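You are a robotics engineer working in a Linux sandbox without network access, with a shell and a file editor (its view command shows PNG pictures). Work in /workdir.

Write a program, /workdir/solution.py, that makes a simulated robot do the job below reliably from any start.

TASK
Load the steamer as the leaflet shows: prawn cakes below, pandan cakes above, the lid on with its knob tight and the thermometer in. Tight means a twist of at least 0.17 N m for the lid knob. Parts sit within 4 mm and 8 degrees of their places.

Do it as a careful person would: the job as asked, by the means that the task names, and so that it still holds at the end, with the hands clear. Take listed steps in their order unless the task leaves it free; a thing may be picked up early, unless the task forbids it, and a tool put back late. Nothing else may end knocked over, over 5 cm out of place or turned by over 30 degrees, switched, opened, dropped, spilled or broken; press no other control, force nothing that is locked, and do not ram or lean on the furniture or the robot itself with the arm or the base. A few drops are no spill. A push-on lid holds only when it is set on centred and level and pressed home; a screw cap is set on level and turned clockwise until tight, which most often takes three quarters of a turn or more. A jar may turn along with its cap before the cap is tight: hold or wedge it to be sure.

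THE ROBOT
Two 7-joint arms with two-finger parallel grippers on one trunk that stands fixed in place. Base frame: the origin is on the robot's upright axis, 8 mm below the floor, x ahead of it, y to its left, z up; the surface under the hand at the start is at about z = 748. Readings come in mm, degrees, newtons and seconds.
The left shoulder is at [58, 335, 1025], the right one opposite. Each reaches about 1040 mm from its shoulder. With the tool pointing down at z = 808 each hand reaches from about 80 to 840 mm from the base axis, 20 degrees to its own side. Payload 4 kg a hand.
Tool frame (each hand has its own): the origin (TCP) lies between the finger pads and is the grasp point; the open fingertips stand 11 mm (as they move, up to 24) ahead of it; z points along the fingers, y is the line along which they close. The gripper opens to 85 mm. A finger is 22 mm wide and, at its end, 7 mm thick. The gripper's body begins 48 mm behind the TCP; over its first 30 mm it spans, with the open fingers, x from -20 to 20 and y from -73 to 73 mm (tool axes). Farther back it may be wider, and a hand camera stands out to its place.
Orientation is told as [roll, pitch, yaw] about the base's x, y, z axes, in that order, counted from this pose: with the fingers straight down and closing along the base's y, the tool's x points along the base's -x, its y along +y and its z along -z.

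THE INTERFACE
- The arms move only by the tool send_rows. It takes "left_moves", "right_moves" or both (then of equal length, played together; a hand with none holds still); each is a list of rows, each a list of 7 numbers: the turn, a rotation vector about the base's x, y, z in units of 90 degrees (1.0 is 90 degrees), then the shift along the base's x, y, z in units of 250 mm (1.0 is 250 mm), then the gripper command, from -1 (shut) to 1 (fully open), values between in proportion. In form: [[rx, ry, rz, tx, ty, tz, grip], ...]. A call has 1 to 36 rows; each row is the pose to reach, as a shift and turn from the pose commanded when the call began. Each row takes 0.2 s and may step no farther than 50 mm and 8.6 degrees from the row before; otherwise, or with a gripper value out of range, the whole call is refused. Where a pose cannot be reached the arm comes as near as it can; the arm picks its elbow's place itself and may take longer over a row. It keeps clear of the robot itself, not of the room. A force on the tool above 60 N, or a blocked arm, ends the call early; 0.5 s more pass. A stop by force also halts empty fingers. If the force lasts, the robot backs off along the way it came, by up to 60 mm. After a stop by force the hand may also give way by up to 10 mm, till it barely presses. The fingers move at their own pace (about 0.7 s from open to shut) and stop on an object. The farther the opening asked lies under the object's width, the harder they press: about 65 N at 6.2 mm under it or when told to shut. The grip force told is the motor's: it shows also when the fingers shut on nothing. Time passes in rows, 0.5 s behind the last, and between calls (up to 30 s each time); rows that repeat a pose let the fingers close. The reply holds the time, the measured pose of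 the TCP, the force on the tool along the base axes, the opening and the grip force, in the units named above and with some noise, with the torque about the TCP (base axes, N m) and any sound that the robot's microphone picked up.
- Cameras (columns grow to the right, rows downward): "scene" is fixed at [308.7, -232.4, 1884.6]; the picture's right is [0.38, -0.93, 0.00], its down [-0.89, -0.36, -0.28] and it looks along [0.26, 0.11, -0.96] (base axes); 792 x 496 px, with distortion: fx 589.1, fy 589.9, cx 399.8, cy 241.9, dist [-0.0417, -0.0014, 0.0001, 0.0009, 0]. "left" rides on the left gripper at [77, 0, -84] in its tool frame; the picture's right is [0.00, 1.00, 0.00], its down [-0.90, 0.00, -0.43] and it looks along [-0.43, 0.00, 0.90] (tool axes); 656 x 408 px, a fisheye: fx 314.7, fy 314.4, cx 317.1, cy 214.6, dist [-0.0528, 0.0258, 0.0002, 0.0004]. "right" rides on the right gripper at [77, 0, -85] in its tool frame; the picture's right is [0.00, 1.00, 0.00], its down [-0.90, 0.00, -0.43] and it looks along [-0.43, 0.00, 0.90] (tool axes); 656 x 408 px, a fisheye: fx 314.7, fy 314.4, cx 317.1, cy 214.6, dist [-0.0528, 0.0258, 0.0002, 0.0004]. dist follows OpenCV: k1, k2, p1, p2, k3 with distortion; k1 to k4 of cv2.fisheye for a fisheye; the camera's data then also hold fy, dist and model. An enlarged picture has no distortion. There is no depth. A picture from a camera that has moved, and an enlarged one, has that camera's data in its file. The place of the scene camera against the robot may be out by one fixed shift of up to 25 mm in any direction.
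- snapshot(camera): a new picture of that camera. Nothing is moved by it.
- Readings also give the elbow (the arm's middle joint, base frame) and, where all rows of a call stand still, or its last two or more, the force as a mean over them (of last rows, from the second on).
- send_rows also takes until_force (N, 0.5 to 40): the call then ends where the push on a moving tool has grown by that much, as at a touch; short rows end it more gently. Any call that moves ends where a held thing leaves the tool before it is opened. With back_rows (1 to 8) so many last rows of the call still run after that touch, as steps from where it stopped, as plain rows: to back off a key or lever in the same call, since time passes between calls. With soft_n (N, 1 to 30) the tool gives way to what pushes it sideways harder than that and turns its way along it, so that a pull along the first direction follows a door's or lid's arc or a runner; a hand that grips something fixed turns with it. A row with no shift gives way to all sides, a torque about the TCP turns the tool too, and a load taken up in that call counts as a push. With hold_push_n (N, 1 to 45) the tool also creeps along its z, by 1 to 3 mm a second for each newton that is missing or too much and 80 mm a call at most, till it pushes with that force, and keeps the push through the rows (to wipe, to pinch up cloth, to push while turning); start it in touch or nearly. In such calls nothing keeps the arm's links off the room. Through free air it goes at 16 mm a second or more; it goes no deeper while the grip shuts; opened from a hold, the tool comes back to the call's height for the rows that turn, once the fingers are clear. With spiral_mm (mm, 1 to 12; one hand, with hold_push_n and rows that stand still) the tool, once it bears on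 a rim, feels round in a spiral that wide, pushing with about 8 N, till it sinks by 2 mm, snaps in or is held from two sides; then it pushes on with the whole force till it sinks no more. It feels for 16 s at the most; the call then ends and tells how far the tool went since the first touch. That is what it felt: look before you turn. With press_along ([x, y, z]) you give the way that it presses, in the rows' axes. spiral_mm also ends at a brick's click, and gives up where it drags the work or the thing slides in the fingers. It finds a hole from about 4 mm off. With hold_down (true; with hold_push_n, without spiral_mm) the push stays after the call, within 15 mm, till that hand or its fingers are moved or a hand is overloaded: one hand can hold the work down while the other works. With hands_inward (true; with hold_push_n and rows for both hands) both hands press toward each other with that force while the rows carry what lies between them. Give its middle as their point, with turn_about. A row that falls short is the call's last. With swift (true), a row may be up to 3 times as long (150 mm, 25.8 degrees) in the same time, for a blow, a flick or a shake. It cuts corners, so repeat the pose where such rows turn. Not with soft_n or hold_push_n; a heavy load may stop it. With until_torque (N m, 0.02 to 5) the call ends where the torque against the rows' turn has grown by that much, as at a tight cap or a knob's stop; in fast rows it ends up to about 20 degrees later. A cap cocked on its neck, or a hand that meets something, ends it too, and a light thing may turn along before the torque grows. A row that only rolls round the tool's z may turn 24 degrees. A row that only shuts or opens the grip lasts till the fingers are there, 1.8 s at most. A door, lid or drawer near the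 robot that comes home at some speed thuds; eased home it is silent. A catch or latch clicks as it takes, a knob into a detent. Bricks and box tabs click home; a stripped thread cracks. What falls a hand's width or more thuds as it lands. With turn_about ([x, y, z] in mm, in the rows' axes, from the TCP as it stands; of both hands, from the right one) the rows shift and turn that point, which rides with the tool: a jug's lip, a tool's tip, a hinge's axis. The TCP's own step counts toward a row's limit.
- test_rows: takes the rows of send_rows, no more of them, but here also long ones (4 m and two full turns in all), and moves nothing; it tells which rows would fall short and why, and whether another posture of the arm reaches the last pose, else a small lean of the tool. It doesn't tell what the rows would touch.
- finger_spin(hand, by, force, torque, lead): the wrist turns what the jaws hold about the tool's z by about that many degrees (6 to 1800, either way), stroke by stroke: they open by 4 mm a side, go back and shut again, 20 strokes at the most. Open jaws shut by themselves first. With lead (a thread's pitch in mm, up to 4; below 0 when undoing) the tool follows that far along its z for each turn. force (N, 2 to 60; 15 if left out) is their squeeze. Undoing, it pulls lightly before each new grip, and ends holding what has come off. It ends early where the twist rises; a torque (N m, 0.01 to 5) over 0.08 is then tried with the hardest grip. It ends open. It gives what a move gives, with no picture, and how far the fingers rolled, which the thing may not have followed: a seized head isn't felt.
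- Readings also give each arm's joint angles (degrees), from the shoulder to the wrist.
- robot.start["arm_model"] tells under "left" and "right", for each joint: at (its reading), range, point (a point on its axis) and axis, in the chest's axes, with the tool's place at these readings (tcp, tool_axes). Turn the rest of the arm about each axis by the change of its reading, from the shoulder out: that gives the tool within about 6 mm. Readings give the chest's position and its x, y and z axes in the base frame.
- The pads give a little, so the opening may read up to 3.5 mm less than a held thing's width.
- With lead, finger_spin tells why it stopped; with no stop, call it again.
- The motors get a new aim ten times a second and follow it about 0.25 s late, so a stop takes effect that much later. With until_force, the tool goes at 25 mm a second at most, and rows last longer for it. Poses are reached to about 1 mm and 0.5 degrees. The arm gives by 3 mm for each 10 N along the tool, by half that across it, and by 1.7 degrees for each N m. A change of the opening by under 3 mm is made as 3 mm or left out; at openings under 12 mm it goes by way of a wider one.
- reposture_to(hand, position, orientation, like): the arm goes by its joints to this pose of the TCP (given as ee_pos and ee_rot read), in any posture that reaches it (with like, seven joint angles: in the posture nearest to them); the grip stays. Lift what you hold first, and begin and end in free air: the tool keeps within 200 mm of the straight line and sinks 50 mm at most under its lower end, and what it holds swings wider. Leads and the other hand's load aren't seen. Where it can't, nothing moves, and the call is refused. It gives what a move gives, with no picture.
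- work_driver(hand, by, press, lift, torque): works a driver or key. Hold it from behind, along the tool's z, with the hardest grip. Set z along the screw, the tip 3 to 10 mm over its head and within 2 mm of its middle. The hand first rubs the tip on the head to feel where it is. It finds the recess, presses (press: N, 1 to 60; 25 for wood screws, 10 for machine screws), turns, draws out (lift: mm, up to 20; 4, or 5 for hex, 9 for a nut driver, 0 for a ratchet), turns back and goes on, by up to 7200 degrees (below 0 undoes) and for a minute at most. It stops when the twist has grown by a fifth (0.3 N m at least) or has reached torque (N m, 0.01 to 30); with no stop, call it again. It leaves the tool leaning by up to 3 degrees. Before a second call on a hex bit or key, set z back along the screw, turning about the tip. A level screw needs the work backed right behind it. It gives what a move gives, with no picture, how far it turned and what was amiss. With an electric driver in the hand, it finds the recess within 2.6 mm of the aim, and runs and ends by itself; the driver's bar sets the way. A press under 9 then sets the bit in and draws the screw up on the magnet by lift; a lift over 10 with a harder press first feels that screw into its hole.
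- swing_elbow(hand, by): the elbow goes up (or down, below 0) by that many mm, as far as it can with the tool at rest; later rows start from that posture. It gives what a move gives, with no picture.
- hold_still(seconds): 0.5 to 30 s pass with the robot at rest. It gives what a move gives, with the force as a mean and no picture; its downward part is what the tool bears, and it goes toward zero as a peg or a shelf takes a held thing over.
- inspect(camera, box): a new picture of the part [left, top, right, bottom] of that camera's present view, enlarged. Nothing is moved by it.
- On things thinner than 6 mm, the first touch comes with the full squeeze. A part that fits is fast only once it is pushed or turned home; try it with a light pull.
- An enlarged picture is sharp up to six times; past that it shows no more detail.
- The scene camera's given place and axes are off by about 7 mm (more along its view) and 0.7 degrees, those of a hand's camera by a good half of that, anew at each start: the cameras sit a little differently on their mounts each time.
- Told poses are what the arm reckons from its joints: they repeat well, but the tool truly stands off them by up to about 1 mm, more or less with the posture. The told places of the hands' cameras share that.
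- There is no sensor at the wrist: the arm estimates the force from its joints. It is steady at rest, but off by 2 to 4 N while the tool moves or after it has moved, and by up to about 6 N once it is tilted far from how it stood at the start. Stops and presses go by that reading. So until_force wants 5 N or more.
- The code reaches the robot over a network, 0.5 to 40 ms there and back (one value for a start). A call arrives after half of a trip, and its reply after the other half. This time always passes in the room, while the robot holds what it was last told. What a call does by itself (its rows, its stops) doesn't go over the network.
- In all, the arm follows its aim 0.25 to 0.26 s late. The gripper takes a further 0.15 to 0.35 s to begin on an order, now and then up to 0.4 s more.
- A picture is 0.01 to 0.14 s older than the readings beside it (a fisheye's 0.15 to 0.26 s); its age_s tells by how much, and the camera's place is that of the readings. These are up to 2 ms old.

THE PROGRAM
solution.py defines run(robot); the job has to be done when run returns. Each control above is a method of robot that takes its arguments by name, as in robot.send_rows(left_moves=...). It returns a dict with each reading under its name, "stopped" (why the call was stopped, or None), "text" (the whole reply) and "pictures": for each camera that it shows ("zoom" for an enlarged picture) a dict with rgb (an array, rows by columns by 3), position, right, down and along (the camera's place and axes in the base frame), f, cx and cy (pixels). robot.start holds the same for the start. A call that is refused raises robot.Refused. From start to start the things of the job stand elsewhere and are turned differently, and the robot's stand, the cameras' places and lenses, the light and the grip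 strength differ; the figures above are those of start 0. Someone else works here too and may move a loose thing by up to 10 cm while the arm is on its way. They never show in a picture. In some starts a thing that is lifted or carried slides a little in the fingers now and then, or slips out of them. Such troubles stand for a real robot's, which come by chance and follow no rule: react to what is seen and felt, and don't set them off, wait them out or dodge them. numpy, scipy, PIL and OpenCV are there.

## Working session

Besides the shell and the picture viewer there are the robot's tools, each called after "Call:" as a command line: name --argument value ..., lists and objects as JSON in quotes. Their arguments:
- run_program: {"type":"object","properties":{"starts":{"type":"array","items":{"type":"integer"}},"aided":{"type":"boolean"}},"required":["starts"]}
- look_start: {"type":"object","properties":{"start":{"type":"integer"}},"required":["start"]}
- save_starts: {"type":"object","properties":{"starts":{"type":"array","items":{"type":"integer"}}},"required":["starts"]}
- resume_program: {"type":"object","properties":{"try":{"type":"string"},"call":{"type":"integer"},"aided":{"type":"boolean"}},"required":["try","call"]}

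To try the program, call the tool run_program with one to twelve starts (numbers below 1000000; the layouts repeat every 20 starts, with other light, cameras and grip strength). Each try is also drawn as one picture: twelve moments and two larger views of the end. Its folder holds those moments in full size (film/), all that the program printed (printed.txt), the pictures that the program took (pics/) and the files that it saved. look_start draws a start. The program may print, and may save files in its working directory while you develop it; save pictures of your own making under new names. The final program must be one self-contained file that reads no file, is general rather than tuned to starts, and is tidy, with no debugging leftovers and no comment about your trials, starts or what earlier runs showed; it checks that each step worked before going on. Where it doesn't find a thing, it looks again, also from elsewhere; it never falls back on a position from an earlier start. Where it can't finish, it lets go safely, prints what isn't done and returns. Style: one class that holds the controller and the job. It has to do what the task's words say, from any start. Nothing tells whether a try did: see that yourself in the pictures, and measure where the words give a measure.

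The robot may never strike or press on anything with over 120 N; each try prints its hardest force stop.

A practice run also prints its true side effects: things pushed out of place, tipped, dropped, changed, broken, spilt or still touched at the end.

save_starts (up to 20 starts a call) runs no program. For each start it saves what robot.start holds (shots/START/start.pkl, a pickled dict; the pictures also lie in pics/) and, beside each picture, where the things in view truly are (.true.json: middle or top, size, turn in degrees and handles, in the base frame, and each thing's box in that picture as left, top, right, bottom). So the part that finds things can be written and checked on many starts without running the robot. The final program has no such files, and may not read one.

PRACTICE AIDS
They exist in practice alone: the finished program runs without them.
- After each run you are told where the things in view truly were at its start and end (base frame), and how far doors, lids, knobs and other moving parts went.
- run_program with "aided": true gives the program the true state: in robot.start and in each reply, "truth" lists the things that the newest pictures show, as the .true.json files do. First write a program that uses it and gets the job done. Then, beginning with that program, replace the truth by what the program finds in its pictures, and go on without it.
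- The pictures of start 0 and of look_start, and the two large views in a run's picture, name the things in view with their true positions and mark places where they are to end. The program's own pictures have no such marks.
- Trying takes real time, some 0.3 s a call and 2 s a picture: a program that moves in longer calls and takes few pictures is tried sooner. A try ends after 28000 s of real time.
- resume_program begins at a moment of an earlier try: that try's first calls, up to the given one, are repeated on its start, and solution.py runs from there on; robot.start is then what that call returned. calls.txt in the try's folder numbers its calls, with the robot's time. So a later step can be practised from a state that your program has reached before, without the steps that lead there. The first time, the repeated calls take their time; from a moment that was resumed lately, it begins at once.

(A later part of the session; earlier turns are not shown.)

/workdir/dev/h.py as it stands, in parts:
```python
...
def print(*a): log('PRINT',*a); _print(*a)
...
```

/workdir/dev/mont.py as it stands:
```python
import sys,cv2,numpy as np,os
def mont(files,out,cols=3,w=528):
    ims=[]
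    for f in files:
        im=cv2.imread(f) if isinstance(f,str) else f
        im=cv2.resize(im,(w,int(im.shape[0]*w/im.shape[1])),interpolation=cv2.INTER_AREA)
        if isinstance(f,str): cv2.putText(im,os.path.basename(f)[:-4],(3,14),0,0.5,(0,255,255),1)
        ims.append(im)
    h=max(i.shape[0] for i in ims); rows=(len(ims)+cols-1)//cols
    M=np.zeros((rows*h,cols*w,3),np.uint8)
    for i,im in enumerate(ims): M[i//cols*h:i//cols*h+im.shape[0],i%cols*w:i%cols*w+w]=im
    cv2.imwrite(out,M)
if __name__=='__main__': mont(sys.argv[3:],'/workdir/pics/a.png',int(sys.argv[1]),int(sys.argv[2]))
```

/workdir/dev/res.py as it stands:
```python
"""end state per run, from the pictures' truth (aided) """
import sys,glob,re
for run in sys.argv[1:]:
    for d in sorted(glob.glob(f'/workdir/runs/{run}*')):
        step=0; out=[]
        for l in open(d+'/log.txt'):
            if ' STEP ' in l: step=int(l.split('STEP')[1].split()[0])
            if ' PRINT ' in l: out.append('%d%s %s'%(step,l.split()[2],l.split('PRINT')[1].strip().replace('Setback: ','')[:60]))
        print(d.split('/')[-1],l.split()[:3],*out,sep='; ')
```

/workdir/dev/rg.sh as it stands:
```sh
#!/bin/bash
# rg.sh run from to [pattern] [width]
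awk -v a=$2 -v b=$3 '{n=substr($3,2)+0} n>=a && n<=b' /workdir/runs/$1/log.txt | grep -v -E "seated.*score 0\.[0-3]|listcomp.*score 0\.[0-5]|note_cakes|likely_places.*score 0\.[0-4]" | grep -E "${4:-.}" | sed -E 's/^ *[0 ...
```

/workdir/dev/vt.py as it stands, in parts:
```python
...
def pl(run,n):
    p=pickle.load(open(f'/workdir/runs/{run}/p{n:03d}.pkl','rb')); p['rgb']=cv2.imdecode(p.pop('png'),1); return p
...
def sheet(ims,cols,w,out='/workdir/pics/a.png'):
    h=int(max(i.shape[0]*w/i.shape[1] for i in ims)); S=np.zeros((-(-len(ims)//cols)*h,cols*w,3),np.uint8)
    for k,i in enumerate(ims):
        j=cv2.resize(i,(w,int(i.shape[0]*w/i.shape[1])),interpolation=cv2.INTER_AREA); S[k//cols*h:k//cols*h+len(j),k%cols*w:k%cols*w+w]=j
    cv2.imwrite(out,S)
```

```bash
cd /workdir && dev/rg.sh 047_start320 118 160 . 200 | head -70; cat dev/vt.py; cat dev/tj.py
```

```text
#118 l move<set_opening [636.2 -80.5 939.4] h-76 l38 e [-0.2 -0.6 0.4] 0.2 F [-0.7 1.5 -1.5] M0.05 o 61.6 0.0 j [8 48 -30 72 -12 40 59] 
#118 DROP prawn cake 12 [642.4 -101.1 910.9]
#118 PRINT Setback: test drop of prawn cake 12
#118 TRACE ['persist', 'fill', 'load_cake', 'regard'] test drop of prawn cake 12
#119 l move<set_opening [636.2 -80.5 939.4] h-76 l38 e [-0.2 -0.6 0.4] 0.2 F [-0.7 1.5 -1.4] M0.05 o 69.4 0.0 j [8 48 -30 72 -12 40 59] 
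#120 l move<let_go [636.1 -80.1 969.4] h-76 l38 e [-0.3 -0.2 0.4] 0.2 F [-0.4 0.8 0.7] M-0.02 o 69.4 0.1 j [8 46 -30 69 -11 44 58] 
#120 TRACE ['persist', 'fill', 'load_cake', 'regard'] test drop of prawn cake 12
#121 r move<set_opening [519.7 -431.3 989.7] h-0 l0 e [-0.3 -0.3 0.9] 0.1 F [1.8 -2.5 0.7] M0.01 o 85.0 0.1 j [0 25 18 86 -8 70 20] 
#122 r move<let_go [519.7 -431.3 1018.9] h-0 l0 e [-0.3 -0.3 0.1] 0.1 F [1.7 -0.3 -1.2] M-0.12 o 85.0 0.0 j [0 24 18 82 -8 75 19] 
#123 l travel<park [519.8 386.5 989.1] h0 l0 e [-0.2 -0.1 0.3] 0.4 F [1 2.2 0.1] M-0.12 o 69.4 0.1 j [-6 24 2 87 -1 69 8] 
#124 r travel<look_down [610.7 -36.2 991.1] h28 l25 e [-0.2 -0.1 0] 0.2 F [0.6 -2.5 -0.8] M0.02 o 85.0 0.1 j [32 29 7 84 -6 42 5] 
#125 PIC 41 right look_closely
#125 locate look_closely tier [639.6 -20.8 817] yaw 50.2 tilt 0.3 score 0.78 ERR [0.5 0.2 1] yaw 0.2 ttilt 0
#126 PIC 42 right check_tier
#127 r travel<look_down [554.3 -18.8 952.5] h-2 l50 e [-0.6 -0.4 0.3] 0.3 F [0.7 -1.6 2.2] M0.24 o 85.0 0.1 j [90 41 60 112 11 9 -60] 
#128 PIC 43 right check_tier
#128 fit seated cake [680.3 -55 824.7] yaw 0.0 tilt 0.6 score 0.88 ERR [-0.9 1.1 1.7] yaw 0.0 ttilt 0
#128 fit seated cake [680.3 -55 824.7] yaw 0.1 tilt 0.6 score 0.88 ERR [-0.8 1.1 1.7] yaw 0.0 ttilt 0
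#128 locate check_tier cake [632 17.6 849.2] yaw 121.7 tilt 133.3 score 0.35 ERR [-51.5 78 18] yaw 0.0 ttilt 0
#128 locate check_tier cake [592 -8.7 846.2] yaw -24.3 tilt 124.5 score 0.41 ERR [-41.9 76.7 8.1] yaw 0.0 ttilt 0
#128 locate check_tier cake [638.6 -87.1 851.6] yaw -1.0 tilt 16.2 score 0.84 ERR [-1.2 -0.9 2.8] yaw 0.0 ttilt 0
#128 locate check_tier cake [680.5 -54.8 849.8] yaw 0.0 tilt 1.0 score 0.74 ERR [-0.4 1.3 6.8] yaw 0.0 ttilt 0
#128 locate check_tier cake [685.2 -9.7 849.4] yaw 121.6 tilt 139.3 score 0.39 ERR [1.7 50.1 18.7] yaw 0.0 ttilt 0
#128 locate check_tier cake [639 -87.4 849.8] yaw -0.0 tilt 1.2 score 0.88 ERR [-0.1 0.7 0.8] yaw 0.0 ttilt 0
#128 locate check_tier cake [681.4 -54.6 846.8] yaw -126.2 tilt 4.3 score 0.75 ERR [0.9 1.6 3.8] yaw 0.0 ttilt 0
#128 locate check_tier cake [676.7 17.1 840] yaw -73.5 tilt 129.5 score 0.39 ERR [-2.7 67.9 8.5] yaw 0.0 ttilt 0
#128 locate check_tier cake [591.2 -8.6 849.1] yaw 144.9 tilt 83.4 score 0.47 ERR [-41.9 75.7 6.3] yaw 0.0 ttilt 0
#128 locate check_tier cake [598.6 -59.6 861.6] yaw 125.2 tilt 95.7 score 0.45 ERR [-45.2 33.4 20.2] yaw 0.0 ttilt 0
#128 locate check_tier cake [615.9 -27.9 853.9] yaw 55.4 tilt 91.4 score 0.38 ERR [-19.9 66.3 12.1] yaw 0.0 ttilt 0
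#129 r unwind<make_ready [519 -219.9 1110.8] h0 l0 e [-1 0.1 0.8] 0.2 F [2.2 -1.9 1.6] M-0.03 o 85.0 0.1 j [35 24 36 68 -14 92 -2] 
#131 r travel<grasp [639.1 -87 912.7] h0 l0 e [0.1 0.7 -0.3] 0.1 F [1.5 -2.6 -0.2] M-0.03 o 54.2 0.0 j [24 50 4 54 -3 77 -21] 
#132 PIC 44 right grasp
#132 fit grasp cake [639.7 -87.3 829.4] yaw -0.1 tilt 0.0 score 0.77 ERR [0.7 0.7 0.4] yaw 0.0 ttilt 0
#133 r move<grasp [639.1 -87.3 894.3] h0 l0 e [-0.6 -0 -0.7] 0.1 F [1.1 0 0.2] M0.07 o 54.2 0.1 j [24 51 4 55 -3 74 -21] 
#134 r move<grasp [639.4 -87.5 881.8] h0 l0 e [-0.3 -0.2 16.8] 0.2 F [1.3 -0.5 2.8] M0.00 o 54.2 0.4 j [24 52 4 56 -3 72 -21] TOUCH
#135 r move<grasp [639.6 -87.2 911.1] h0 l0 e [0.2 0.3 -0.7] 0.4 F [2.7 -1.5 0.3] M0.05 o 54.2 0.1 j [24 50 4 54 -3 76 -21] 
#135 PRINT Setback: the fingers met something at the prawn cake 14
#135 TRACE ['persist', 'fill', 'load_cake', 'grasp'] the fingers met something at the prawn cake 14
#136 l move<set_opening [519.9 386.2 989] h0 l0 e [-0.1 -0.4 0.2] 0.4 F [-0.1 0.2 0.7] M0.12 o 77.6 0.1 j [-6 24 2 87 -1 69 8] 
#137 l move<let_go [519.7 386 1019.6] h0 l0 e [-0.3 -0.6 0.8] 0.4 F [2 1.8 -0.4] M-0.17 o 77.6 0.1 j [-6 22 2 84 -1 74 8] 
#137 TRACE ['persist', 'fill', 'load_cake', 'grasp'] the fingers met something at the prawn cake 14
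#138 r move<set_opening [640 -87.5 911.9] h0 l0 e [0.6 0 0.1] 0.5 F [3.6 -0.3 1.4] M0.05 o 62.4 0.0 j [24 50 4 54 -3 76 -21] 
#139 r move<let_go [639.9 -87.3 942.2] h0 l0 e [0.5 0.2 0.4] 0.5 F [3.4 -2 -1.1] M0.00 o 62.4 0.0 j [24 49 4 51 -3 80 -21] 
#140 r travel<look_down [611.7 -35.6 991.6] h28 l25 e [0.3 0.4 0.5] 0.7 F [1.3 -1.7 0.1] M0.14 o 85.0 0.1 j [25 29 -4 84 2 42 -1] 
#141 PIC 45 right look_closely
#141 locate look_closely tier [640 -20.2 816.8] yaw 50.4 tilt 0.3 score 0.79 ERR [0.9 0.8 0.8] yaw 0.4 ttilt 0
#142 PIC 46 right check_tier
#143 r travel<look_down [555.7 -17.8 951.9] h-2 l50 e [0.4 0 -0.3] 0.5 F [1.7 -1.1 -1.4] M0.23 o 85.0 0.1 j [89 40 57 112 26 8 -76] 
#144 PIC 47 right check_tier
#144 fit seated cake [680.6 -53.8 824.8] yaw 0.0 tilt 0.6 score 0.88 ERR [-0.5 1.3 1.8] yaw 0.0 ttilt 0
#144 fit seated cake [680.7 -53.8 824.7] yaw -0.0 tilt 0.6 score 0.88 ERR [-0.5 1.2 1.7] yaw 0.0 ttilt 0
#144 locate check_tier cake [632.9 19 845.6] yaw 121.6 tilt 135.0 score 0.33 ERR [-51.1 78 14.6] yaw 0.0 ttilt 0
#144 locate check_tier cake [592.1 -8.2 851.5] yaw 153.2 tilt 82.9 score 0.44 ERR [-41 76.2 8.6] yaw 0.0 ttilt 0
#144 locate check_tier cake [639.2 -86.8 851.5] yaw 0.4 tilt 16.1 score 0.84 ERR [-0.6 -0.6 2.8] yaw 0.0 ttilt 0
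#144 locate check_tier cake [681.7 -54.5 842.4] yaw -0.1 tilt 0.6 score 0.86 ERR [0.7 0.6 -0.6] yaw 0.0 ttilt 0
#144 locate check_tier cake [690.7 -7.8 846.4] yaw 158.0 tilt 138.9 score 0.40 ERR [5.6 49.2 15.7] yaw 0.0 ttilt 0
#144 locate check_tier cake [639.6 -87.2 849.6] yaw -0.0 tilt 1.8 score 0.86 ERR [0.4 1 0.6] yaw 0.0 ttilt 0
#144 locate check_tier cake [682.2 -54.1 849] yaw -153.9 tilt 20.3 score 0.71 ERR [3.6 1 6.4] yaw 0.0 ttilt 0
#144 locate check_tier cake [678.2 17.5 838.8] yaw -73.4 tilt 128.9 score 0.35 ERR [-1.4 67.3 7.2] yaw 0.0 ttilt 0
#144 locate check_tier cake [592.2 -8.1 852.6] yaw 153.1 tilt 82.9 score 0.44 ERR [-40.8 76.3 9.7] yaw 0.0 ttilt 0
#144 locate check_tier cake [601.1 -19.3 846.2] yaw 154.3 tilt 167.5 score 0.31 ERR [-39.4 68.9 11] yaw 0.0 ttilt 0
#144 locate check_tier cake [661.3 -22.2 840] yaw 42.6 tilt 84.8 score 0.41 ERR [-25.5 28.9 3.3] yaw 0.0 ttilt 0
#145 r unwind<make_ready [519.6 -220 1110.2] h0 l0 e [-0.4 0 0.2] 0.6 F [1.5 0 0.3] M-0.05 o 85.0 0.0 j [30 22 27 68 -10 91 -5] 
#147 r travel<grasp [639.3 -87.4 912.6] h0 l0 e [-0.3 -0.3 -0.1] 0.4 F [2.1 -2.1 -0.7] M-0.05 o 54.2 0.0 j [24 50 4 54 -3 76 -21] 
#148 PIC 48 right grasp
#148 fit grasp cake [639.8 -87.1 829.2] yaw -0.2 tilt 0.0 score 0.78 ERR [0.8 0.9 0.2] yaw 0.0 ttilt 0
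#149 r move<grasp [639.9 -87.2 894.8] h0 l0 e [0.1 -0.1 0.1] 0.4 F [0.2 -1.4 0.7] M0.14 o 54.2 0.1 j [24 51 4 56 -3 74 -21] 
#150 r move<grasp [639.9 -87.4 882] h0 l0 e [0.1 -0.3 17.3] 0.3 F [0.9 -1.5 1.2] M0.07 o 54.2 0.5 j [24 51 4 57 -3 72 -21] TOUCH
#151 r move<grasp [639.6 -87.6 912.1] h0 l0 e [-0.3 -0.2 0.1] 0.1 F [1.4 -2.1 -0.3] M-0.06 o 54.2 0.0 j [24 50 4 54 -3 76 -21] 
#151 PRINT Setback: the fingers met something at the prawn cake 16
import sys,pickle,glob,time,os
sys.path.insert(0,'/workdir/dev')
from sol import *
from mont import mont
np.set_printoptions(precision=2,suppress=True,linewidth=220)
def load(f,x=None):
    p=pickle.load(open(f+'.pkl','rb'))
    if isinstance(p['hand'],str):
        h=p['hand']; p['name']=h; p['hand']=(*p['poses'][h],p.get('opening',{h:85})[h])
    return p if x is None else corrected(p,x[p['name']])
def corrected(pic,x):
    A=np.stack([pic['right'],pic['down'],pic['along']],1); B=A@turn(x[3:6])
    return {**pic,'position':pic['position']+A@x[:3],'right':B[:,0],'down':B[:,1],'along':B[:,2]}
def draw(pic,items,k=1):
    im=cv2.resize(pic['rgb'][...,::-1],None,fx=k,fy=k,interpolation=cv2.INTER_CUBIC)
    for shape,f in items:
        for u in outline(pic,shape,f[0],f[1])[1]:
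            u=(u+.5+.5j)*k-.5-.5j; cv2.circle(im,(int(u.real*16),int(u.imag*16)),20,(255,0,255),-1,cv2.LINE_AA,4)
    return im
def truth(run): return pickle.load(open(run+'/truth.pkl','rb'))
def get(T,n,p): return sorted([t for t in T if t['name']==n],key=lambda t:norm(np.array(t['centre'][:2])-p[:2]))[0]
def foot(t): return np.array([*t['centre'][:2],t['foot_top_z'][0]])
import json
def shot(s,h):
    st=pickle.load(open(f'/workdir/shots/{s}/start.pkl','rb')); p=dict(st['pictures'][h])
    p['hand']=(np.array(st[h+'_ee_pos']),Rotation.from_euler('xyz',st[h+'_ee_rot'],degrees=True).as_matrix()@np.diag([-1.,1,-1]),85)
    T={}
    for c in('scene','left','right'):
        for t in json.load(open(f'/workdir/shots/{s}/pics/000_{c}.true.json'))['things']: T[(t['name'],tuple(t['centre']))]=t
    return p,list(T.values())
SHOTS=list(range(20))+list(range(200,260))
def pl(run,n):
    p=pickle.load(open(f'/workdir/runs/{run}/p{n:03d}.pkl','rb')); p['rgb']=cv2.imdecode(p.pop('png'),1); return p
def drawf(pic,fs,k=1): return draw(pic,[(f.shape,(f.at,f.axes)) for f in fs],k)
def pics_of(run,caller):
    return [int(l.split('PIC')[1].split()[0]) for l in open(f'/workdir/runs/{run}/log.txt') if ' PIC ' in l and l.split()[-1]==caller]
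def sheet(ims,cols,w,out='/workdir/pics/a.png'):
    h=int(max(i.shape[0]*w/i.shape[1] for i in ims)); S=np.zeros((-(-len(ims)//cols)*h,cols*w,3),np.uint8)
    for k,i in enumerate(ims):
        j=cv2.resize(i,(w,int(i.shape[0]*w/i.shape[1])),interpolation=cv2.INTER_AREA); S[k//cols*h:k//cols*h+len(j),k%cols*w:k%cols*w+w]=j
    cv2.imwrite(out,S)
"""jumps of nested parts and cup tilts between consecutive pictures"""
import sys,pickle,glob,numpy as np
for d in sorted(sum((glob.glob(f'/workdir/runs/{r}*') for r in sys.argv[1:]),[])):
    step=0; known={}; out=[]; tilted=0
    try: L=open(d+'/log.txt').readlines()
    except FileNotFoundError: continue
    for l in L:
        if ' STEP ' in l: step=int(l.split('STEP')[1].split()[0])
        if ' PIC ' in l and step>=3:
            n=int(l.split('PIC')[1].split()[0]); T=pickle.load(open(f'{d}/p{n:03d}.pkl','rb'))['truth'] or []
            pot=[t for t in T if t['name']=='steamer pot'] or ([known[0][0]] if 0 in known else [])
            if not pot: continue
            p=np.array(pot[0]['centre'])
            for t in T:
                c=np.array(t['centre'])
                if np.abs(c-p)[:2].sum()<25 and t['name'] in('steamer pot','steamer tier'):
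                    for k,z in enumerate((0,53,91)):
                        if abs(c[2]-p[2]-z)<2:
                            if k in known and np.linalg.norm(c-known[k][0]['centre'])>1.9: out.append('s%d-%d p%d L%d %s'%(known[k][1],step,n,k,(c-known[k][0]['centre'])[:2].astype(int)))
                            known[k]=t,step
            m=len({tuple(t['centre']) for t in T if 'cake' in t['name'] and t['tilt']>4 and t['centre'][2]<p[2]+95})
            if m>tilted: out.append('s%d p%d TILT%d'%(step,n,m)); tilted=m
    print(d.split('/')[-1],*out,sep='; ')
```

```bash
cd /workdir && for r in 320 327 323 321; do echo $r; grep -n "PIC.*grasp\|met something" runs/047_start$r/log.txt | grep -B1 "PRINT.*met" | awk '{print $3,$4,$5,$6}' | tr '\n' ';' | cut -c1-400; echo; done
```

```text
320
287 #132 PIC 44;290 #135 PRINT Setback:;   ;337 #148 PIC 48;340 #151 PRINT Setback:;   ;387 #165 PIC 52;391 #168 PRINT Setback:;   ;435 #181 PIC 56;438 #184 PRINT Setback:;   ;480 #198 PIC 60;484 #201 PRINT Setback:;   ;529 #214 PIC 64;532 #217 PRINT Setback:;   ;#231 PIC 68 right;#234 PRINT Setback: the;   ;#247 PIC 72 right;#250 PRINT Setback: the;   ;#264 PIC 76 right;#267 PRINT Setback: the;  

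327
240 #116 PIC 39;244 #119 PRINT Setback:;   ;295 #134 PIC 43;299 #137 PRINT Setback:;   ;357 #152 PIC 47;360 #155 PRINT Setback:;   ;417 #171 PIC 51;421 #174 PRINT Setback:;   ;476 #190 PIC 55;479 #193 PRINT Setback:;   ;537 #209 PIC 59;540 #212 PRINT Setback:;   ;#227 PIC 63 left;#230 PRINT Setback: the;   ;#245 PIC 67 left;#248 PRINT Setback: the;   ;#263 PIC 71 left;#266 PRINT Setback: the;   ;#

323
#353 PIC 109 right;#356 PRINT Setback: the;   ;#367 PIC 113 right;#370 PRINT Setback: the;   ;#384 PIC 117 right;#387 PRINT Setback: the;   ;#399 PIC 121 right;#402 PRINT Setback: the;   ;#417 PIC 125 right;#420 PRINT Setback: the;   ;#431 PIC 129 right;#434 PRINT Setback: the;   ;#447 PIC 133 right;#450 PRINT Setback: the;   ;#463 PIC 137 right;#466 PRINT Setback: the;   ;#478 PIC 141 right;#481 

321
#339 PIC 120 left;#342 PRINT Setback: the;   ;#411 PIC 163 left;#414 PRINT Setback: the;   ;#476 PIC 202 left;#478 PRINT Setback: the;   ;#551 PIC 247 left;#554 PRINT Setback: the;
```

```bash
cd /workdir/dev && cat > /tmp/v.py <<'E'
from vt import *
ims=[]
for r,ns in (('320',(42,43,44)),('327',(37,38,39)),('323',(107,108,109)),('321',(118,119,120))):
    for n in ns:
        p=pl('047_start'+r,n); ims.append(p['rgb'][...,::-1])
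    T=p['truth']; tier=[t for t in T if 'tier' in t['name']]
    print(r,[(t['name'],t['centre'],t['tilt']) for t in T if 'cake' in t['name'] and t['centre'][2]>800 or 'tier' in t['name'] or 'pot' in t['name']])
sheet(ims,3,420)
E
PYTHONPATH=. python3 /tmp/v.py
```

```text
Traceback (most recent call last):
  File "/tmp/v.py", line 1, in <module>
    from vt import *
  File "/workdir/dev/vt.py", line 3, in <module>
    from sol import *
  File "/workdir/dev/sol.py", line 11, in <module>
    import cv2
ModuleNotFoundError: No module named 'cv2'
```

View /workdir/pics/a.png

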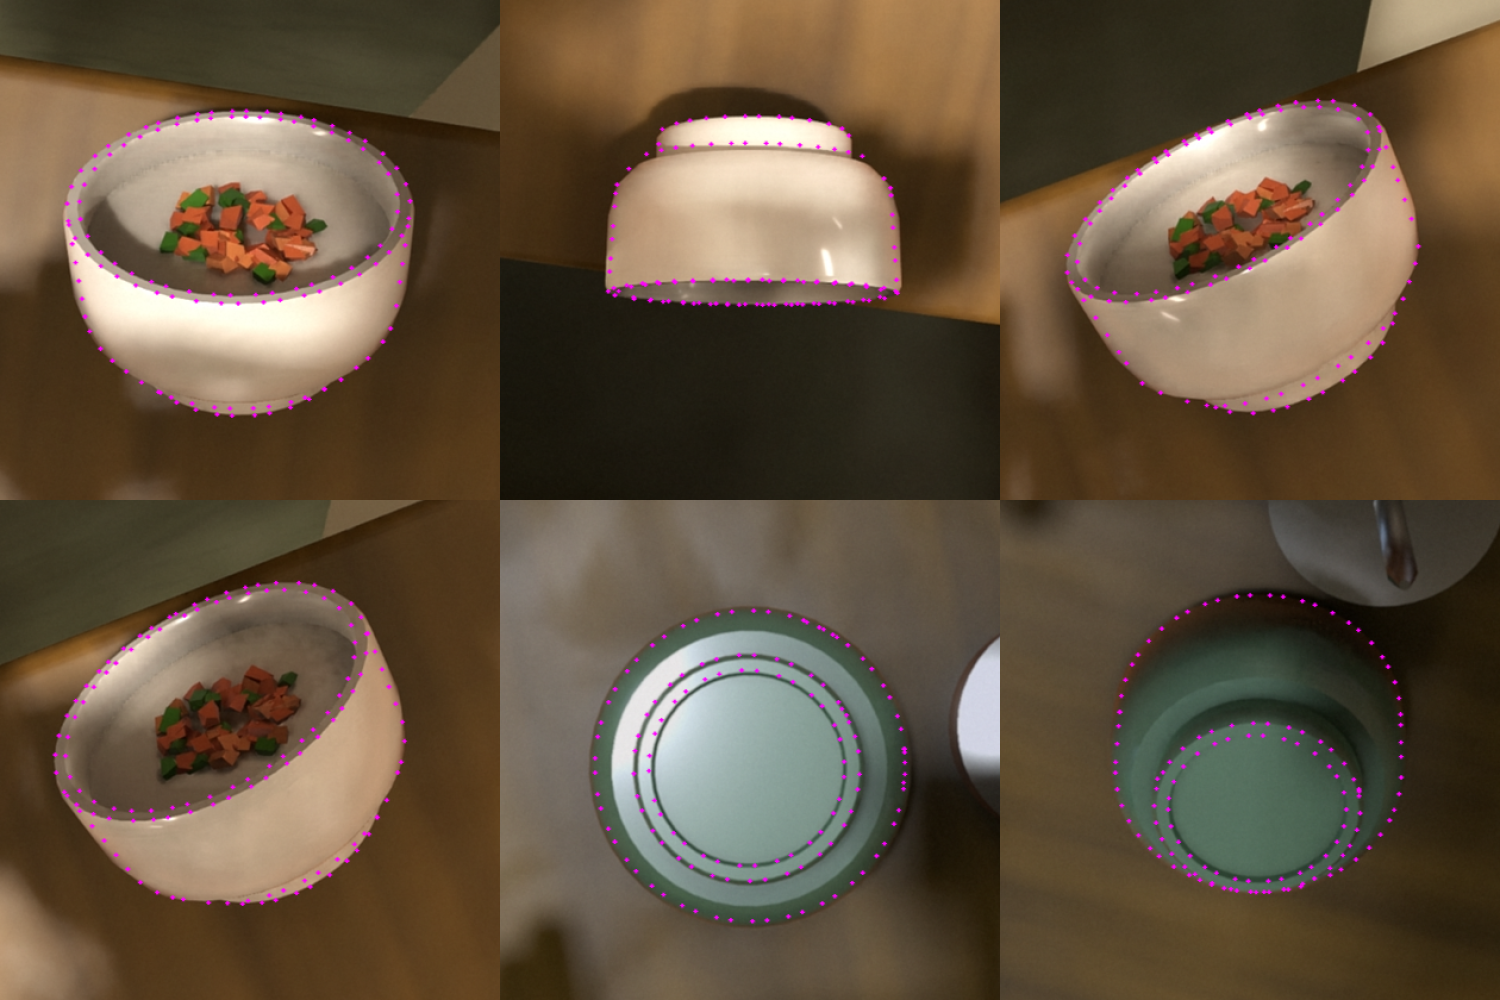

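```bash
cd /workdir/dev && cp /tmp/v.py v_.py && python3 v_.py
```

```text
320 [('steamer pot', [639.0, -21.0, 786.0], 0), ('steamer tier', [639.0, -21.0, 839.0], 0), ('prawn rice cake', [681.0, -56.0, 836.0], 0), ('prawn rice cake', [639.0, -88.0, 842.0], 0), ('steamer tier', [696.0, -263.0, 771.0], 0)]
327 [('steamer pot', [551.0, -3.0, 782.0], 0), ('steamer tier', [550.0, -2.0, 835.0], 0), ('prawn rice cake', [592.0, -36.0, 832.0], 0), ('prawn rice cake', [497.0, 3.0, 832.0], 0), ('prawn rice cake', [526.0, -47.0, 838.0], 60), ('steamer tier', [666.0, -235.0, 767.0], 0)]
323 [('steamer pot', [469.0, -3.0, 775.0], 0), ('steamer tier', [470.0, -1.0, 828.0], 0), ('prawn rice cake', [457.0, -53.0, 825.0], 0), ('prawn rice cake', [417.0, -3.0, 825.0], 0), ('prawn rice cake', [511.0, 32.0, 825.0], 0), ('prawn rice cake', [515.0, -30.0, 825.0], 0), ('prawn rice cake', [451.0, 48.0, 825.0], 0), ('steamer tier', [469.0, -1.0, 866.0], 0), ('pandan rice cake', [503.0, -63.0, 883.0], 127), ('pandan rice cake', [451.0, 49.0, 863.0], 0), ('pandan rice cake', [416.0, -3.0, 863.0], 0), ('pandan rice cake', [510.0, 34.0, 863.0], 0), ('pandan rice cake', [454.0, -51.0, 863.0], 0)]
321 [('steamer pot', [549.0, -92.0, 773.0], 0), ('steamer tier', [549.0, -91.0, 826.0], 0), ('prawn rice cake', [534.0, -140.0, 823.0], 0), ('prawn rice cake', [533.0, -41.0, 823.0], 0), ('prawn rice cake', [592.0, -59.0, 823.0], 0), ('prawn rice cake', [497.0, -92.0, 823.0], 0), ('prawn rice cake', [593.0, -122.0, 823.0], 0), ('steamer tier', [549.0, -91.0, 864.0], 0), ('pandan rice cake', [488.0, -108.0, 887.0], 180), ('pandan rice cake', [533.0, -40.0, 861.0], 0), ('pandan rice cake', [593.0, -121.0, 861.0], 0), ('pandan rice cake', [495.0, -93.0, 861.0], 0)]
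```

View /workdir/pics/a.png

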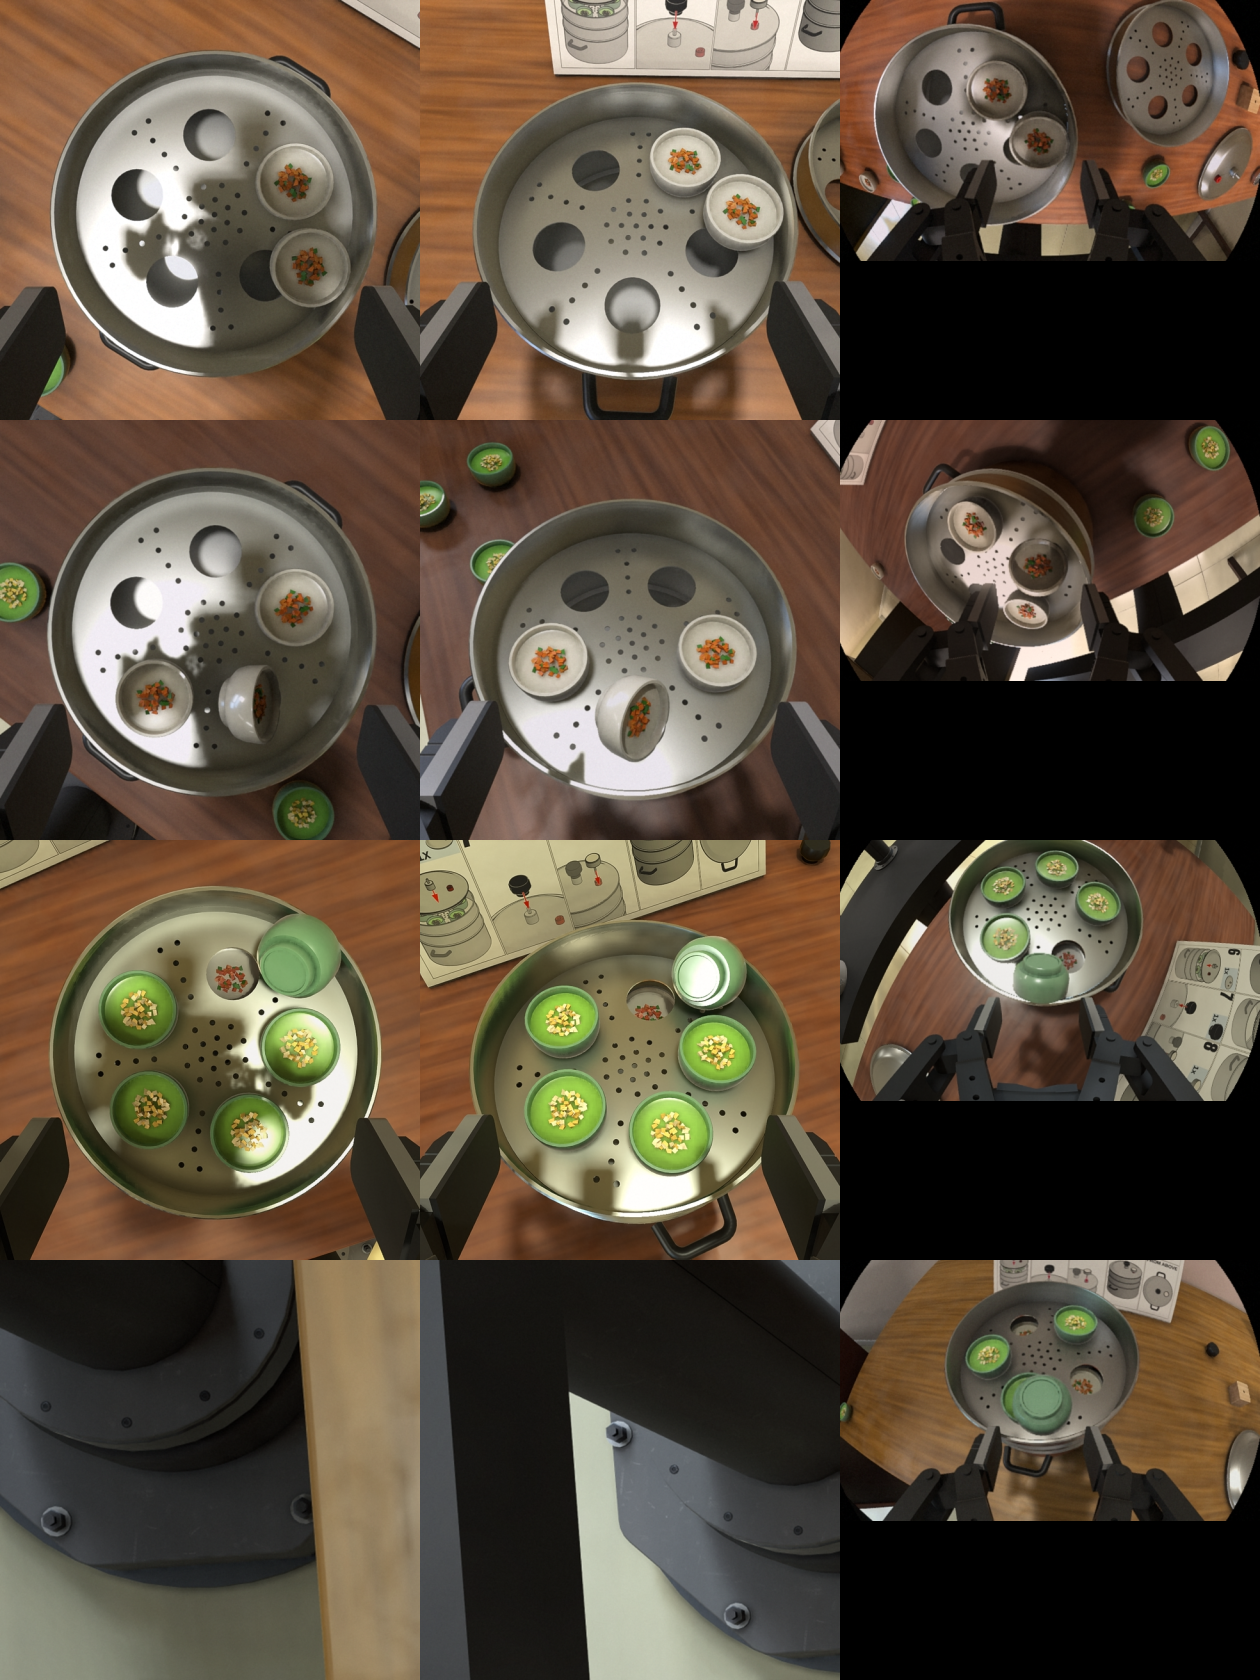

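```bash
cd /workdir/dev && python3 tj.py 047; cd ..; python3 dev/res.py 047_start326; cat runs/047_start321/printed.txt | tail -5; ls runs/047_start321 | grep -v "^p[0-9]"
```

```text
047_start320
047_start321; s6-6 p121 L0 [4 1]; s6-6 p121 L1 [6 1]; s6-6 p121 L2 [7 3]; s6-6 p164 L0 [13  2]; s6-6 p164 L1 [13  2]; s6-6 p164 L2 [14  0]; s6-6 p203 L0 [3 0]; s6-6 p203 L1 [3 0]; s6-6 p203 L2 [3 0]; s6-6 p248 L0 [12 -1]; s6-6 p248 L1 [12 -1]; s6-6 p248 L2 [12 -1]; s6-6 p293 L0 [ 3 -1]; s6-6 p293 L1 [ 3 -2]; s6-6 p293 L2 [ 3 -3]; s6 p293 TILT1
047_start322; s4 p37 TILT1
047_start323; s4 p31 TILT1; s6-6 p114 L0 [-5  2]; s6-6 p114 L1 [-5  3]; s6-6 p114 L2 [-5  3]; s6-6 p118 L0 [-3  3]; s6-6 p118 L1 [-3  3]; s6-6 p118 L2 [-3  3]; s6-6 p122 L0 [-3  3]; s6-6 p122 L1 [-3  2]; s6-6 p122 L2 [-3  2]; s6-6 p126 L2 [-1  2]; s6-6 p130 L0 [-2  4]; s6-6 p130 L1 [-2  4]; s6-6 p130 L2 [-2  3]; s6-6 p134 L0 [-2  1]; s6-6 p134 L1 [-2  1]; s6-6 p134 L2 [-2  2]; s6-6 p138 L0 [-2  2]; s6-6 p138 L1 [-2  2]; s6-6 p138 L2 [-2  1]; s6-6 p142 L0 [-5  4]; s6-6 p142 L1 [-6  4]; s6-6 p142 L2 [-6  4]; s6-6 p146 L0 [-4  1]; s6-6 p146 L1 [-4  2]; s6-6 p146 L2 [-4  2]; s6-6 p150 L0 [-7  5]; s6-6 p150 L1 [-7  4]; s6-6 p150 L2 [-7  5]
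047_start325; s4 p28 TILT1
047_start326; s4 p47 TILT1; s6-6 p104 L2 [2 0]
047_start327; s4 p36 TILT1; s4-4 p40 L1 [ 1 -2]; s4-4 p48 L1 [2 0]; s4-4 p60 L1 [3 3]; s4-4 p80 L1 [-2 -1]; s4-4 p84 L1 [3 3]
047_start329; s4 p48 TILT1
047_start326; ['1854', '1160', '#562']; 4#76 test drop of prawn cake 3; 4#137 test drop of prawn cake 5; 4#162 the prawn cake 14 does not sit in its hole; 4#186 the prawn cake 17 does not sit in its hole; 4#224 the prawn cake 23 is not where it was; 6#314 test drop of pandan cake 2; 6#363 test drop of pandan cake 8; 8#477 test drop of knob; 9#562 The steamer is loaded.
Setback: the fingers met something at the pandan cake 26
Setback: the fingers met something at the pandan cake 29
Setback: the fingers met something at the pandan cake 32
Setback: test drop of knob
The steamer is loaded.
calls.txt
film
film.png
log.txt
pics
printed.txt
solution.py
state0.pkl
state1.pkl
state2.pkl
state3.pkl
state4.pkl
state5.pkl
state6.pkl
state7.pkl
state8.pkl
state9.pkl
```

```bash
cd /workdir && dev/rg.sh 047_start326 143 190 "grasp|seat|regard|in_fingers|steady|PRINT|release|score 0.[6-9]" 170 | head -60
```

```text
#143 locate look_closely tier [515.4 9.7 812.2] yaw 53.5 tilt 0.4 score 0.80 ERR [0.5 0.8 -0.8] yaw -0.5 ttilt 0
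#146 fit seated cake [497.8 57.3 816.4] yaw -0.3 tilt 6.6 score 0.72 ERR [-1.3 -0.5 -5.6] yaw 0.0 ttilt 16
#146 fit seated cake [503.6 58.1 822.2] yaw 0.6 tilt 15.5 score 0.80 ERR [0.2 -0.1 -0.2] yaw 0.0 ttilt 16
#146 fit seated cake [557.5 -21.6 819.5] yaw 0.0 tilt 0.7 score 0.92 ERR [-0.6 -0.5 -0.5] yaw 0.0 ttilt 0
#146 fit seated cake [557.5 -21.5 819.5] yaw 0.0 tilt 0.7 score 0.92 ERR [-0.6 -0.4 -0.5] yaw 0.0 ttilt 0
#146 fit seated cake [558.5 38.3 820] yaw 0.0 tilt 0.9 score 0.94 ERR [-0.5 -0.5 0] yaw 0.0 ttilt 0
#146 fit seated cake [558.5 38.3 820] yaw 0.1 tilt 0.9 score 0.94 ERR [-0.5 -0.5 0] yaw 0.0 ttilt 0
#146 locate check_tier cake [499.4 58.9 842.7] yaw -0.4 tilt 7.3 score 0.86 ERR [-0.3 0.7 0.8] yaw 0.0 ttilt 16
#146 locate check_tier cake [557.2 -21.2 840.5] yaw 67.3 tilt 14.8 score 0.90 ERR [0.3 -1.7 0.8] yaw 0.0 ttilt 0
#146 locate check_tier cake [558.4 39.1 840.7] yaw -136.0 tilt 13.6 score 0.89 ERR [0.2 1.6 0.9] yaw 0.0 ttilt 0
#146 locate check_tier cake [557.6 -20.6 840.4] yaw -170.5 tilt 13.6 score 0.91 ERR [1.2 0.1 0.6] yaw 0.0 ttilt 0
#149 l travel<grasp [499.2 59.3 903.1] h-60 l0 e [-0.2 -0.4 -0.5] 0.2 F [0 -1.3 0.2] M-0.06 o 54.3 0.0 j [25 36 -11 84 7 60 23] 
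#150 PIC 50 left grasp
#150 fit grasp cake [499 60.3 820] yaw 0.0 tilt 0.0 score 0.71 ERR [-1 1.3 -2] yaw 0.0 ttilt 16
#151 l move<grasp [499.1 60.5 885.5] h-60 l0 e [0.1 0.2 -0.1] 0.3 F [-1.2 -0.6 -0.1] M0.07 o 54.3 0.1 j [25 37 -11 86 8 58 22] 
#152 l move<grasp [498.6 60.6 855.4] h-60 l0 e [-0.4 0.3 -0.2] 0.2 F [-0.6 -1 0.6] M-0.03 o 54.3 0.0 j [25 39 -10 88 8 54 22] 
#154 l move<grasp [498.5 60.9 879.4] h-60 l0 e [-0.5 0.6 -0.2] 0.2 F [0.4 0 -1.8] M-0.06 o 49.0 23.4 j [25 37 -11 86 8 57 22] 
#156 PIC 51 left regard
#156 fit in_fingers cake [499.8 61.4 873.9] yaw -12.5 tilt 0.2 score 0.35 ERR [-1.2 3.3 -2.1] yaw 0.0 ttilt 16
#156 fit in_fingers cake [499.3 59.4 869.5] yaw -12.1 tilt 9.2 score 0.45 ERR [-2.3 3.4 -6.6] yaw 0.0 ttilt 16
#157 fit steady_top tier [515.3 10.2 812.6] yaw 53.5 tilt 0.0 score 0.74 ERR [-0.7 0.2 -0.4] yaw -0.5 ttilt 0
#158 l move<seat [498.1 60.5 869.8] h-72 l0 e [-0.2 0.7 0.2] 0.3 F [-0.9 -0.8 -0.3] M0.25 o 49.0 23.7 j [23 38 -14 87 10 56 33] 
#159 l move<seat [498.5 60.4 855.8] h-72 l0 e [0.2 0.6 2.2] 0.3 F [0.8 0.7 3.9] M0.17 o 49.0 23.4 j [23 40 -14 88 10 54 33] 
#161 l move<release [497.7 60.2 889.3] h-72 l0 e [-0.6 0.4 -0.3] 0.3 F [-0.8 -0.8 -0.3] M0.05 o 54.0 0.0 j [22 37 -14 86 10 58 33] 
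#162 fit steady_top tier [514.7 9.3 812.6] yaw 53.5 tilt 0.0 score 0.62 ERR [-1.3 0.3 -0.4] yaw -0.5 ttilt 0
#162 fit seated cake [499.2 59.3 821.2] yaw 0.0 tilt 2.1 score 0.55 ERR [-0.8 0.8 -0.8] yaw 0.0 ttilt 14
#162 fit seated cake [502.9 57.7 822.5] yaw 1.1 tilt 13.7 score 0.87 ERR [0.1 -0 0.2] yaw 0.0 ttilt 14
#162 PRINT Setback: the prawn cake 14 does not sit in its hole
#169 locate look_closely tier [515.4 9.2 812] yaw 53.5 tilt 0.4 score 0.79 ERR [-0.5 0.2 -1] yaw -0.5 ttilt 0
#172 fit seated cake [499.9 58.7 820.8] yaw 0.0 tilt 2.2 score 0.73 ERR [-0.6 -0.3 -1.2] yaw 0.0 ttilt 14
#172 fit seated cake [503 57.2 822.3] yaw 1.1 tilt 13.5 score 0.82 ERR [0.3 -0.5 -0] yaw 0.0 ttilt 14
#172 fit seated cake [557.8 -22.2 819.5] yaw 0.0 tilt 0.7 score 0.93 ERR [-0.4 -1.1 -0.5] yaw 0.0 ttilt 0
#172 fit seated cake [557.8 -22.2 819.5] yaw 0.0 tilt 0.7 score 0.93 ERR [-0.4 -1.1 -0.5] yaw 0.0 ttilt 0
#172 fit seated cake [558.7 37.6 820] yaw 0.0 tilt 1.0 score 0.94 ERR [-0.4 -1.2 -0] yaw 0.0 ttilt 0
#172 fit seated cake [558.7 37.6 820] yaw 0.0 tilt 1.0 score 0.94 ERR [-0.4 -1.2 -0] yaw 0.0 ttilt 0
#172 locate check_tier cake [499.6 58.9 843.2] yaw -0.2 tilt 6.3 score 0.85 ERR [-0.2 0.7 1.2] yaw 0.0 ttilt 14
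#172 locate check_tier cake [557.7 -20.7 841.3] yaw 122.5 tilt 15.7 score 0.90 ERR [1.5 -0.1 1.6] yaw 0.0 ttilt 0
#172 locate check_tier cake [559 38.3 841.1] yaw -138.2 tilt 16.4 score 0.89 ERR [1.9 -0.2 1.4] yaw 0.0 ttilt 0
#172 locate check_tier cake [557.7 -21.3 839.6] yaw 172.2 tilt 24.4 score 0.85 ERR [2.6 -0.7 0.2] yaw 0.0 ttilt 0
#173 l travel<grasp [499.5 61.6 901.3] h-60 l0 e [-0.2 1 -0.3] 0.3 F [-1.4 -1.3 0.3] M0.01 o 54.0 0.1 j [26 36 -9 85 6 60 24] 
#174 PIC 57 left grasp
#174 fit grasp cake [499.3 60.7 818] yaw -0.0 tilt 0.0 score 0.69 ERR [-0.7 1.7 -4] yaw 0.0 ttilt 14
#175 l move<grasp [498.6 60.7 883] h-60 l0 e [-0.7 0 -0.6] 0.3 F [-0.9 -1.6 -0.1] M0.03 o 54.0 0.1 j [26 37 -9 86 6 57 24] 
#176 l move<grasp [498.7 61.3 853.1] h-60 l0 e [-0.6 0.6 -0.5] 0.3 F [-0.7 0.4 0] M-0.02 o 54.0 0.0 j [26 39 -9 88 7 53 23] 
#178 l move<grasp [499.3 61.1 877.6] h-60 l0 e [0 0.4 0] 0.3 F [-0.6 -0.1 -2.4] M-0.01 o 47.9 18.5 j [26 37 -9 87 6 56 24] 
#180 PIC 58 left regard
#180 fit in_fingers cake [499.8 60.7 873.1] yaw -12.5 tilt 0.5 score 0.38 ERR [-1.3 3.8 -4.9] yaw 0.0 ttilt 14
#180 fit in_fingers cake [501.2 54.5 875.5] yaw -11.6 tilt 15.1 score 0.48 ERR [-0.9 0.8 -3] yaw 0.0 ttilt 14
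#181 fit steady_top tier [515.9 9.5 812.6] yaw 53.5 tilt 0.0 score 0.71 ERR [-0.1 0.5 -0.4] yaw -0.5 ttilt 0
#182 l move<seat [499.2 59.5 869.9] h-72 l0 e [-0.2 0.5 -0.2] 0.5 F [-0.4 -1.4 -0.2] M0.02 o 47.9 18.7 j [24 38 -12 87 9 56 34] 
#183 l move<seat [498.8 59.7 853.3] h-72 l0 e [-0.6 0.7 -0.8] 0.4 F [-1.7 0.5 -0.4] M-0.08 o 47.9 18.5 j [24 40 -12 88 9 53 34] 
#185 l move<release [499.3 59.8 889.6] h-72 l0 e [-0.1 0.8 -0.5] 0.4 F [-0.8 -1.4 -1.5] M0.02 o 54.0 0.0 j [24 37 -13 85 8 58 34] 
#186 fit steady_top tier [515.8 7.9 812.6] yaw 53.5 tilt 0.0 score 0.62 ERR [-0.2 -0.1 -0.4] yaw -0.5 ttilt 0
#186 fit seated cake [501.6 57.6 820.9] yaw 0.1 tilt 5.7 score 0.62 ERR [-0.4 1.5 -1.2] yaw 0.0 ttilt 15
#186 fit seated cake [503.7 54.9 822.9] yaw 0.7 tilt 15.0 score 0.88 ERR [0.2 0.2 0.4] yaw 0.0 ttilt 15
#186 PRINT Setback: the prawn cake 17 does not sit in its hole
```

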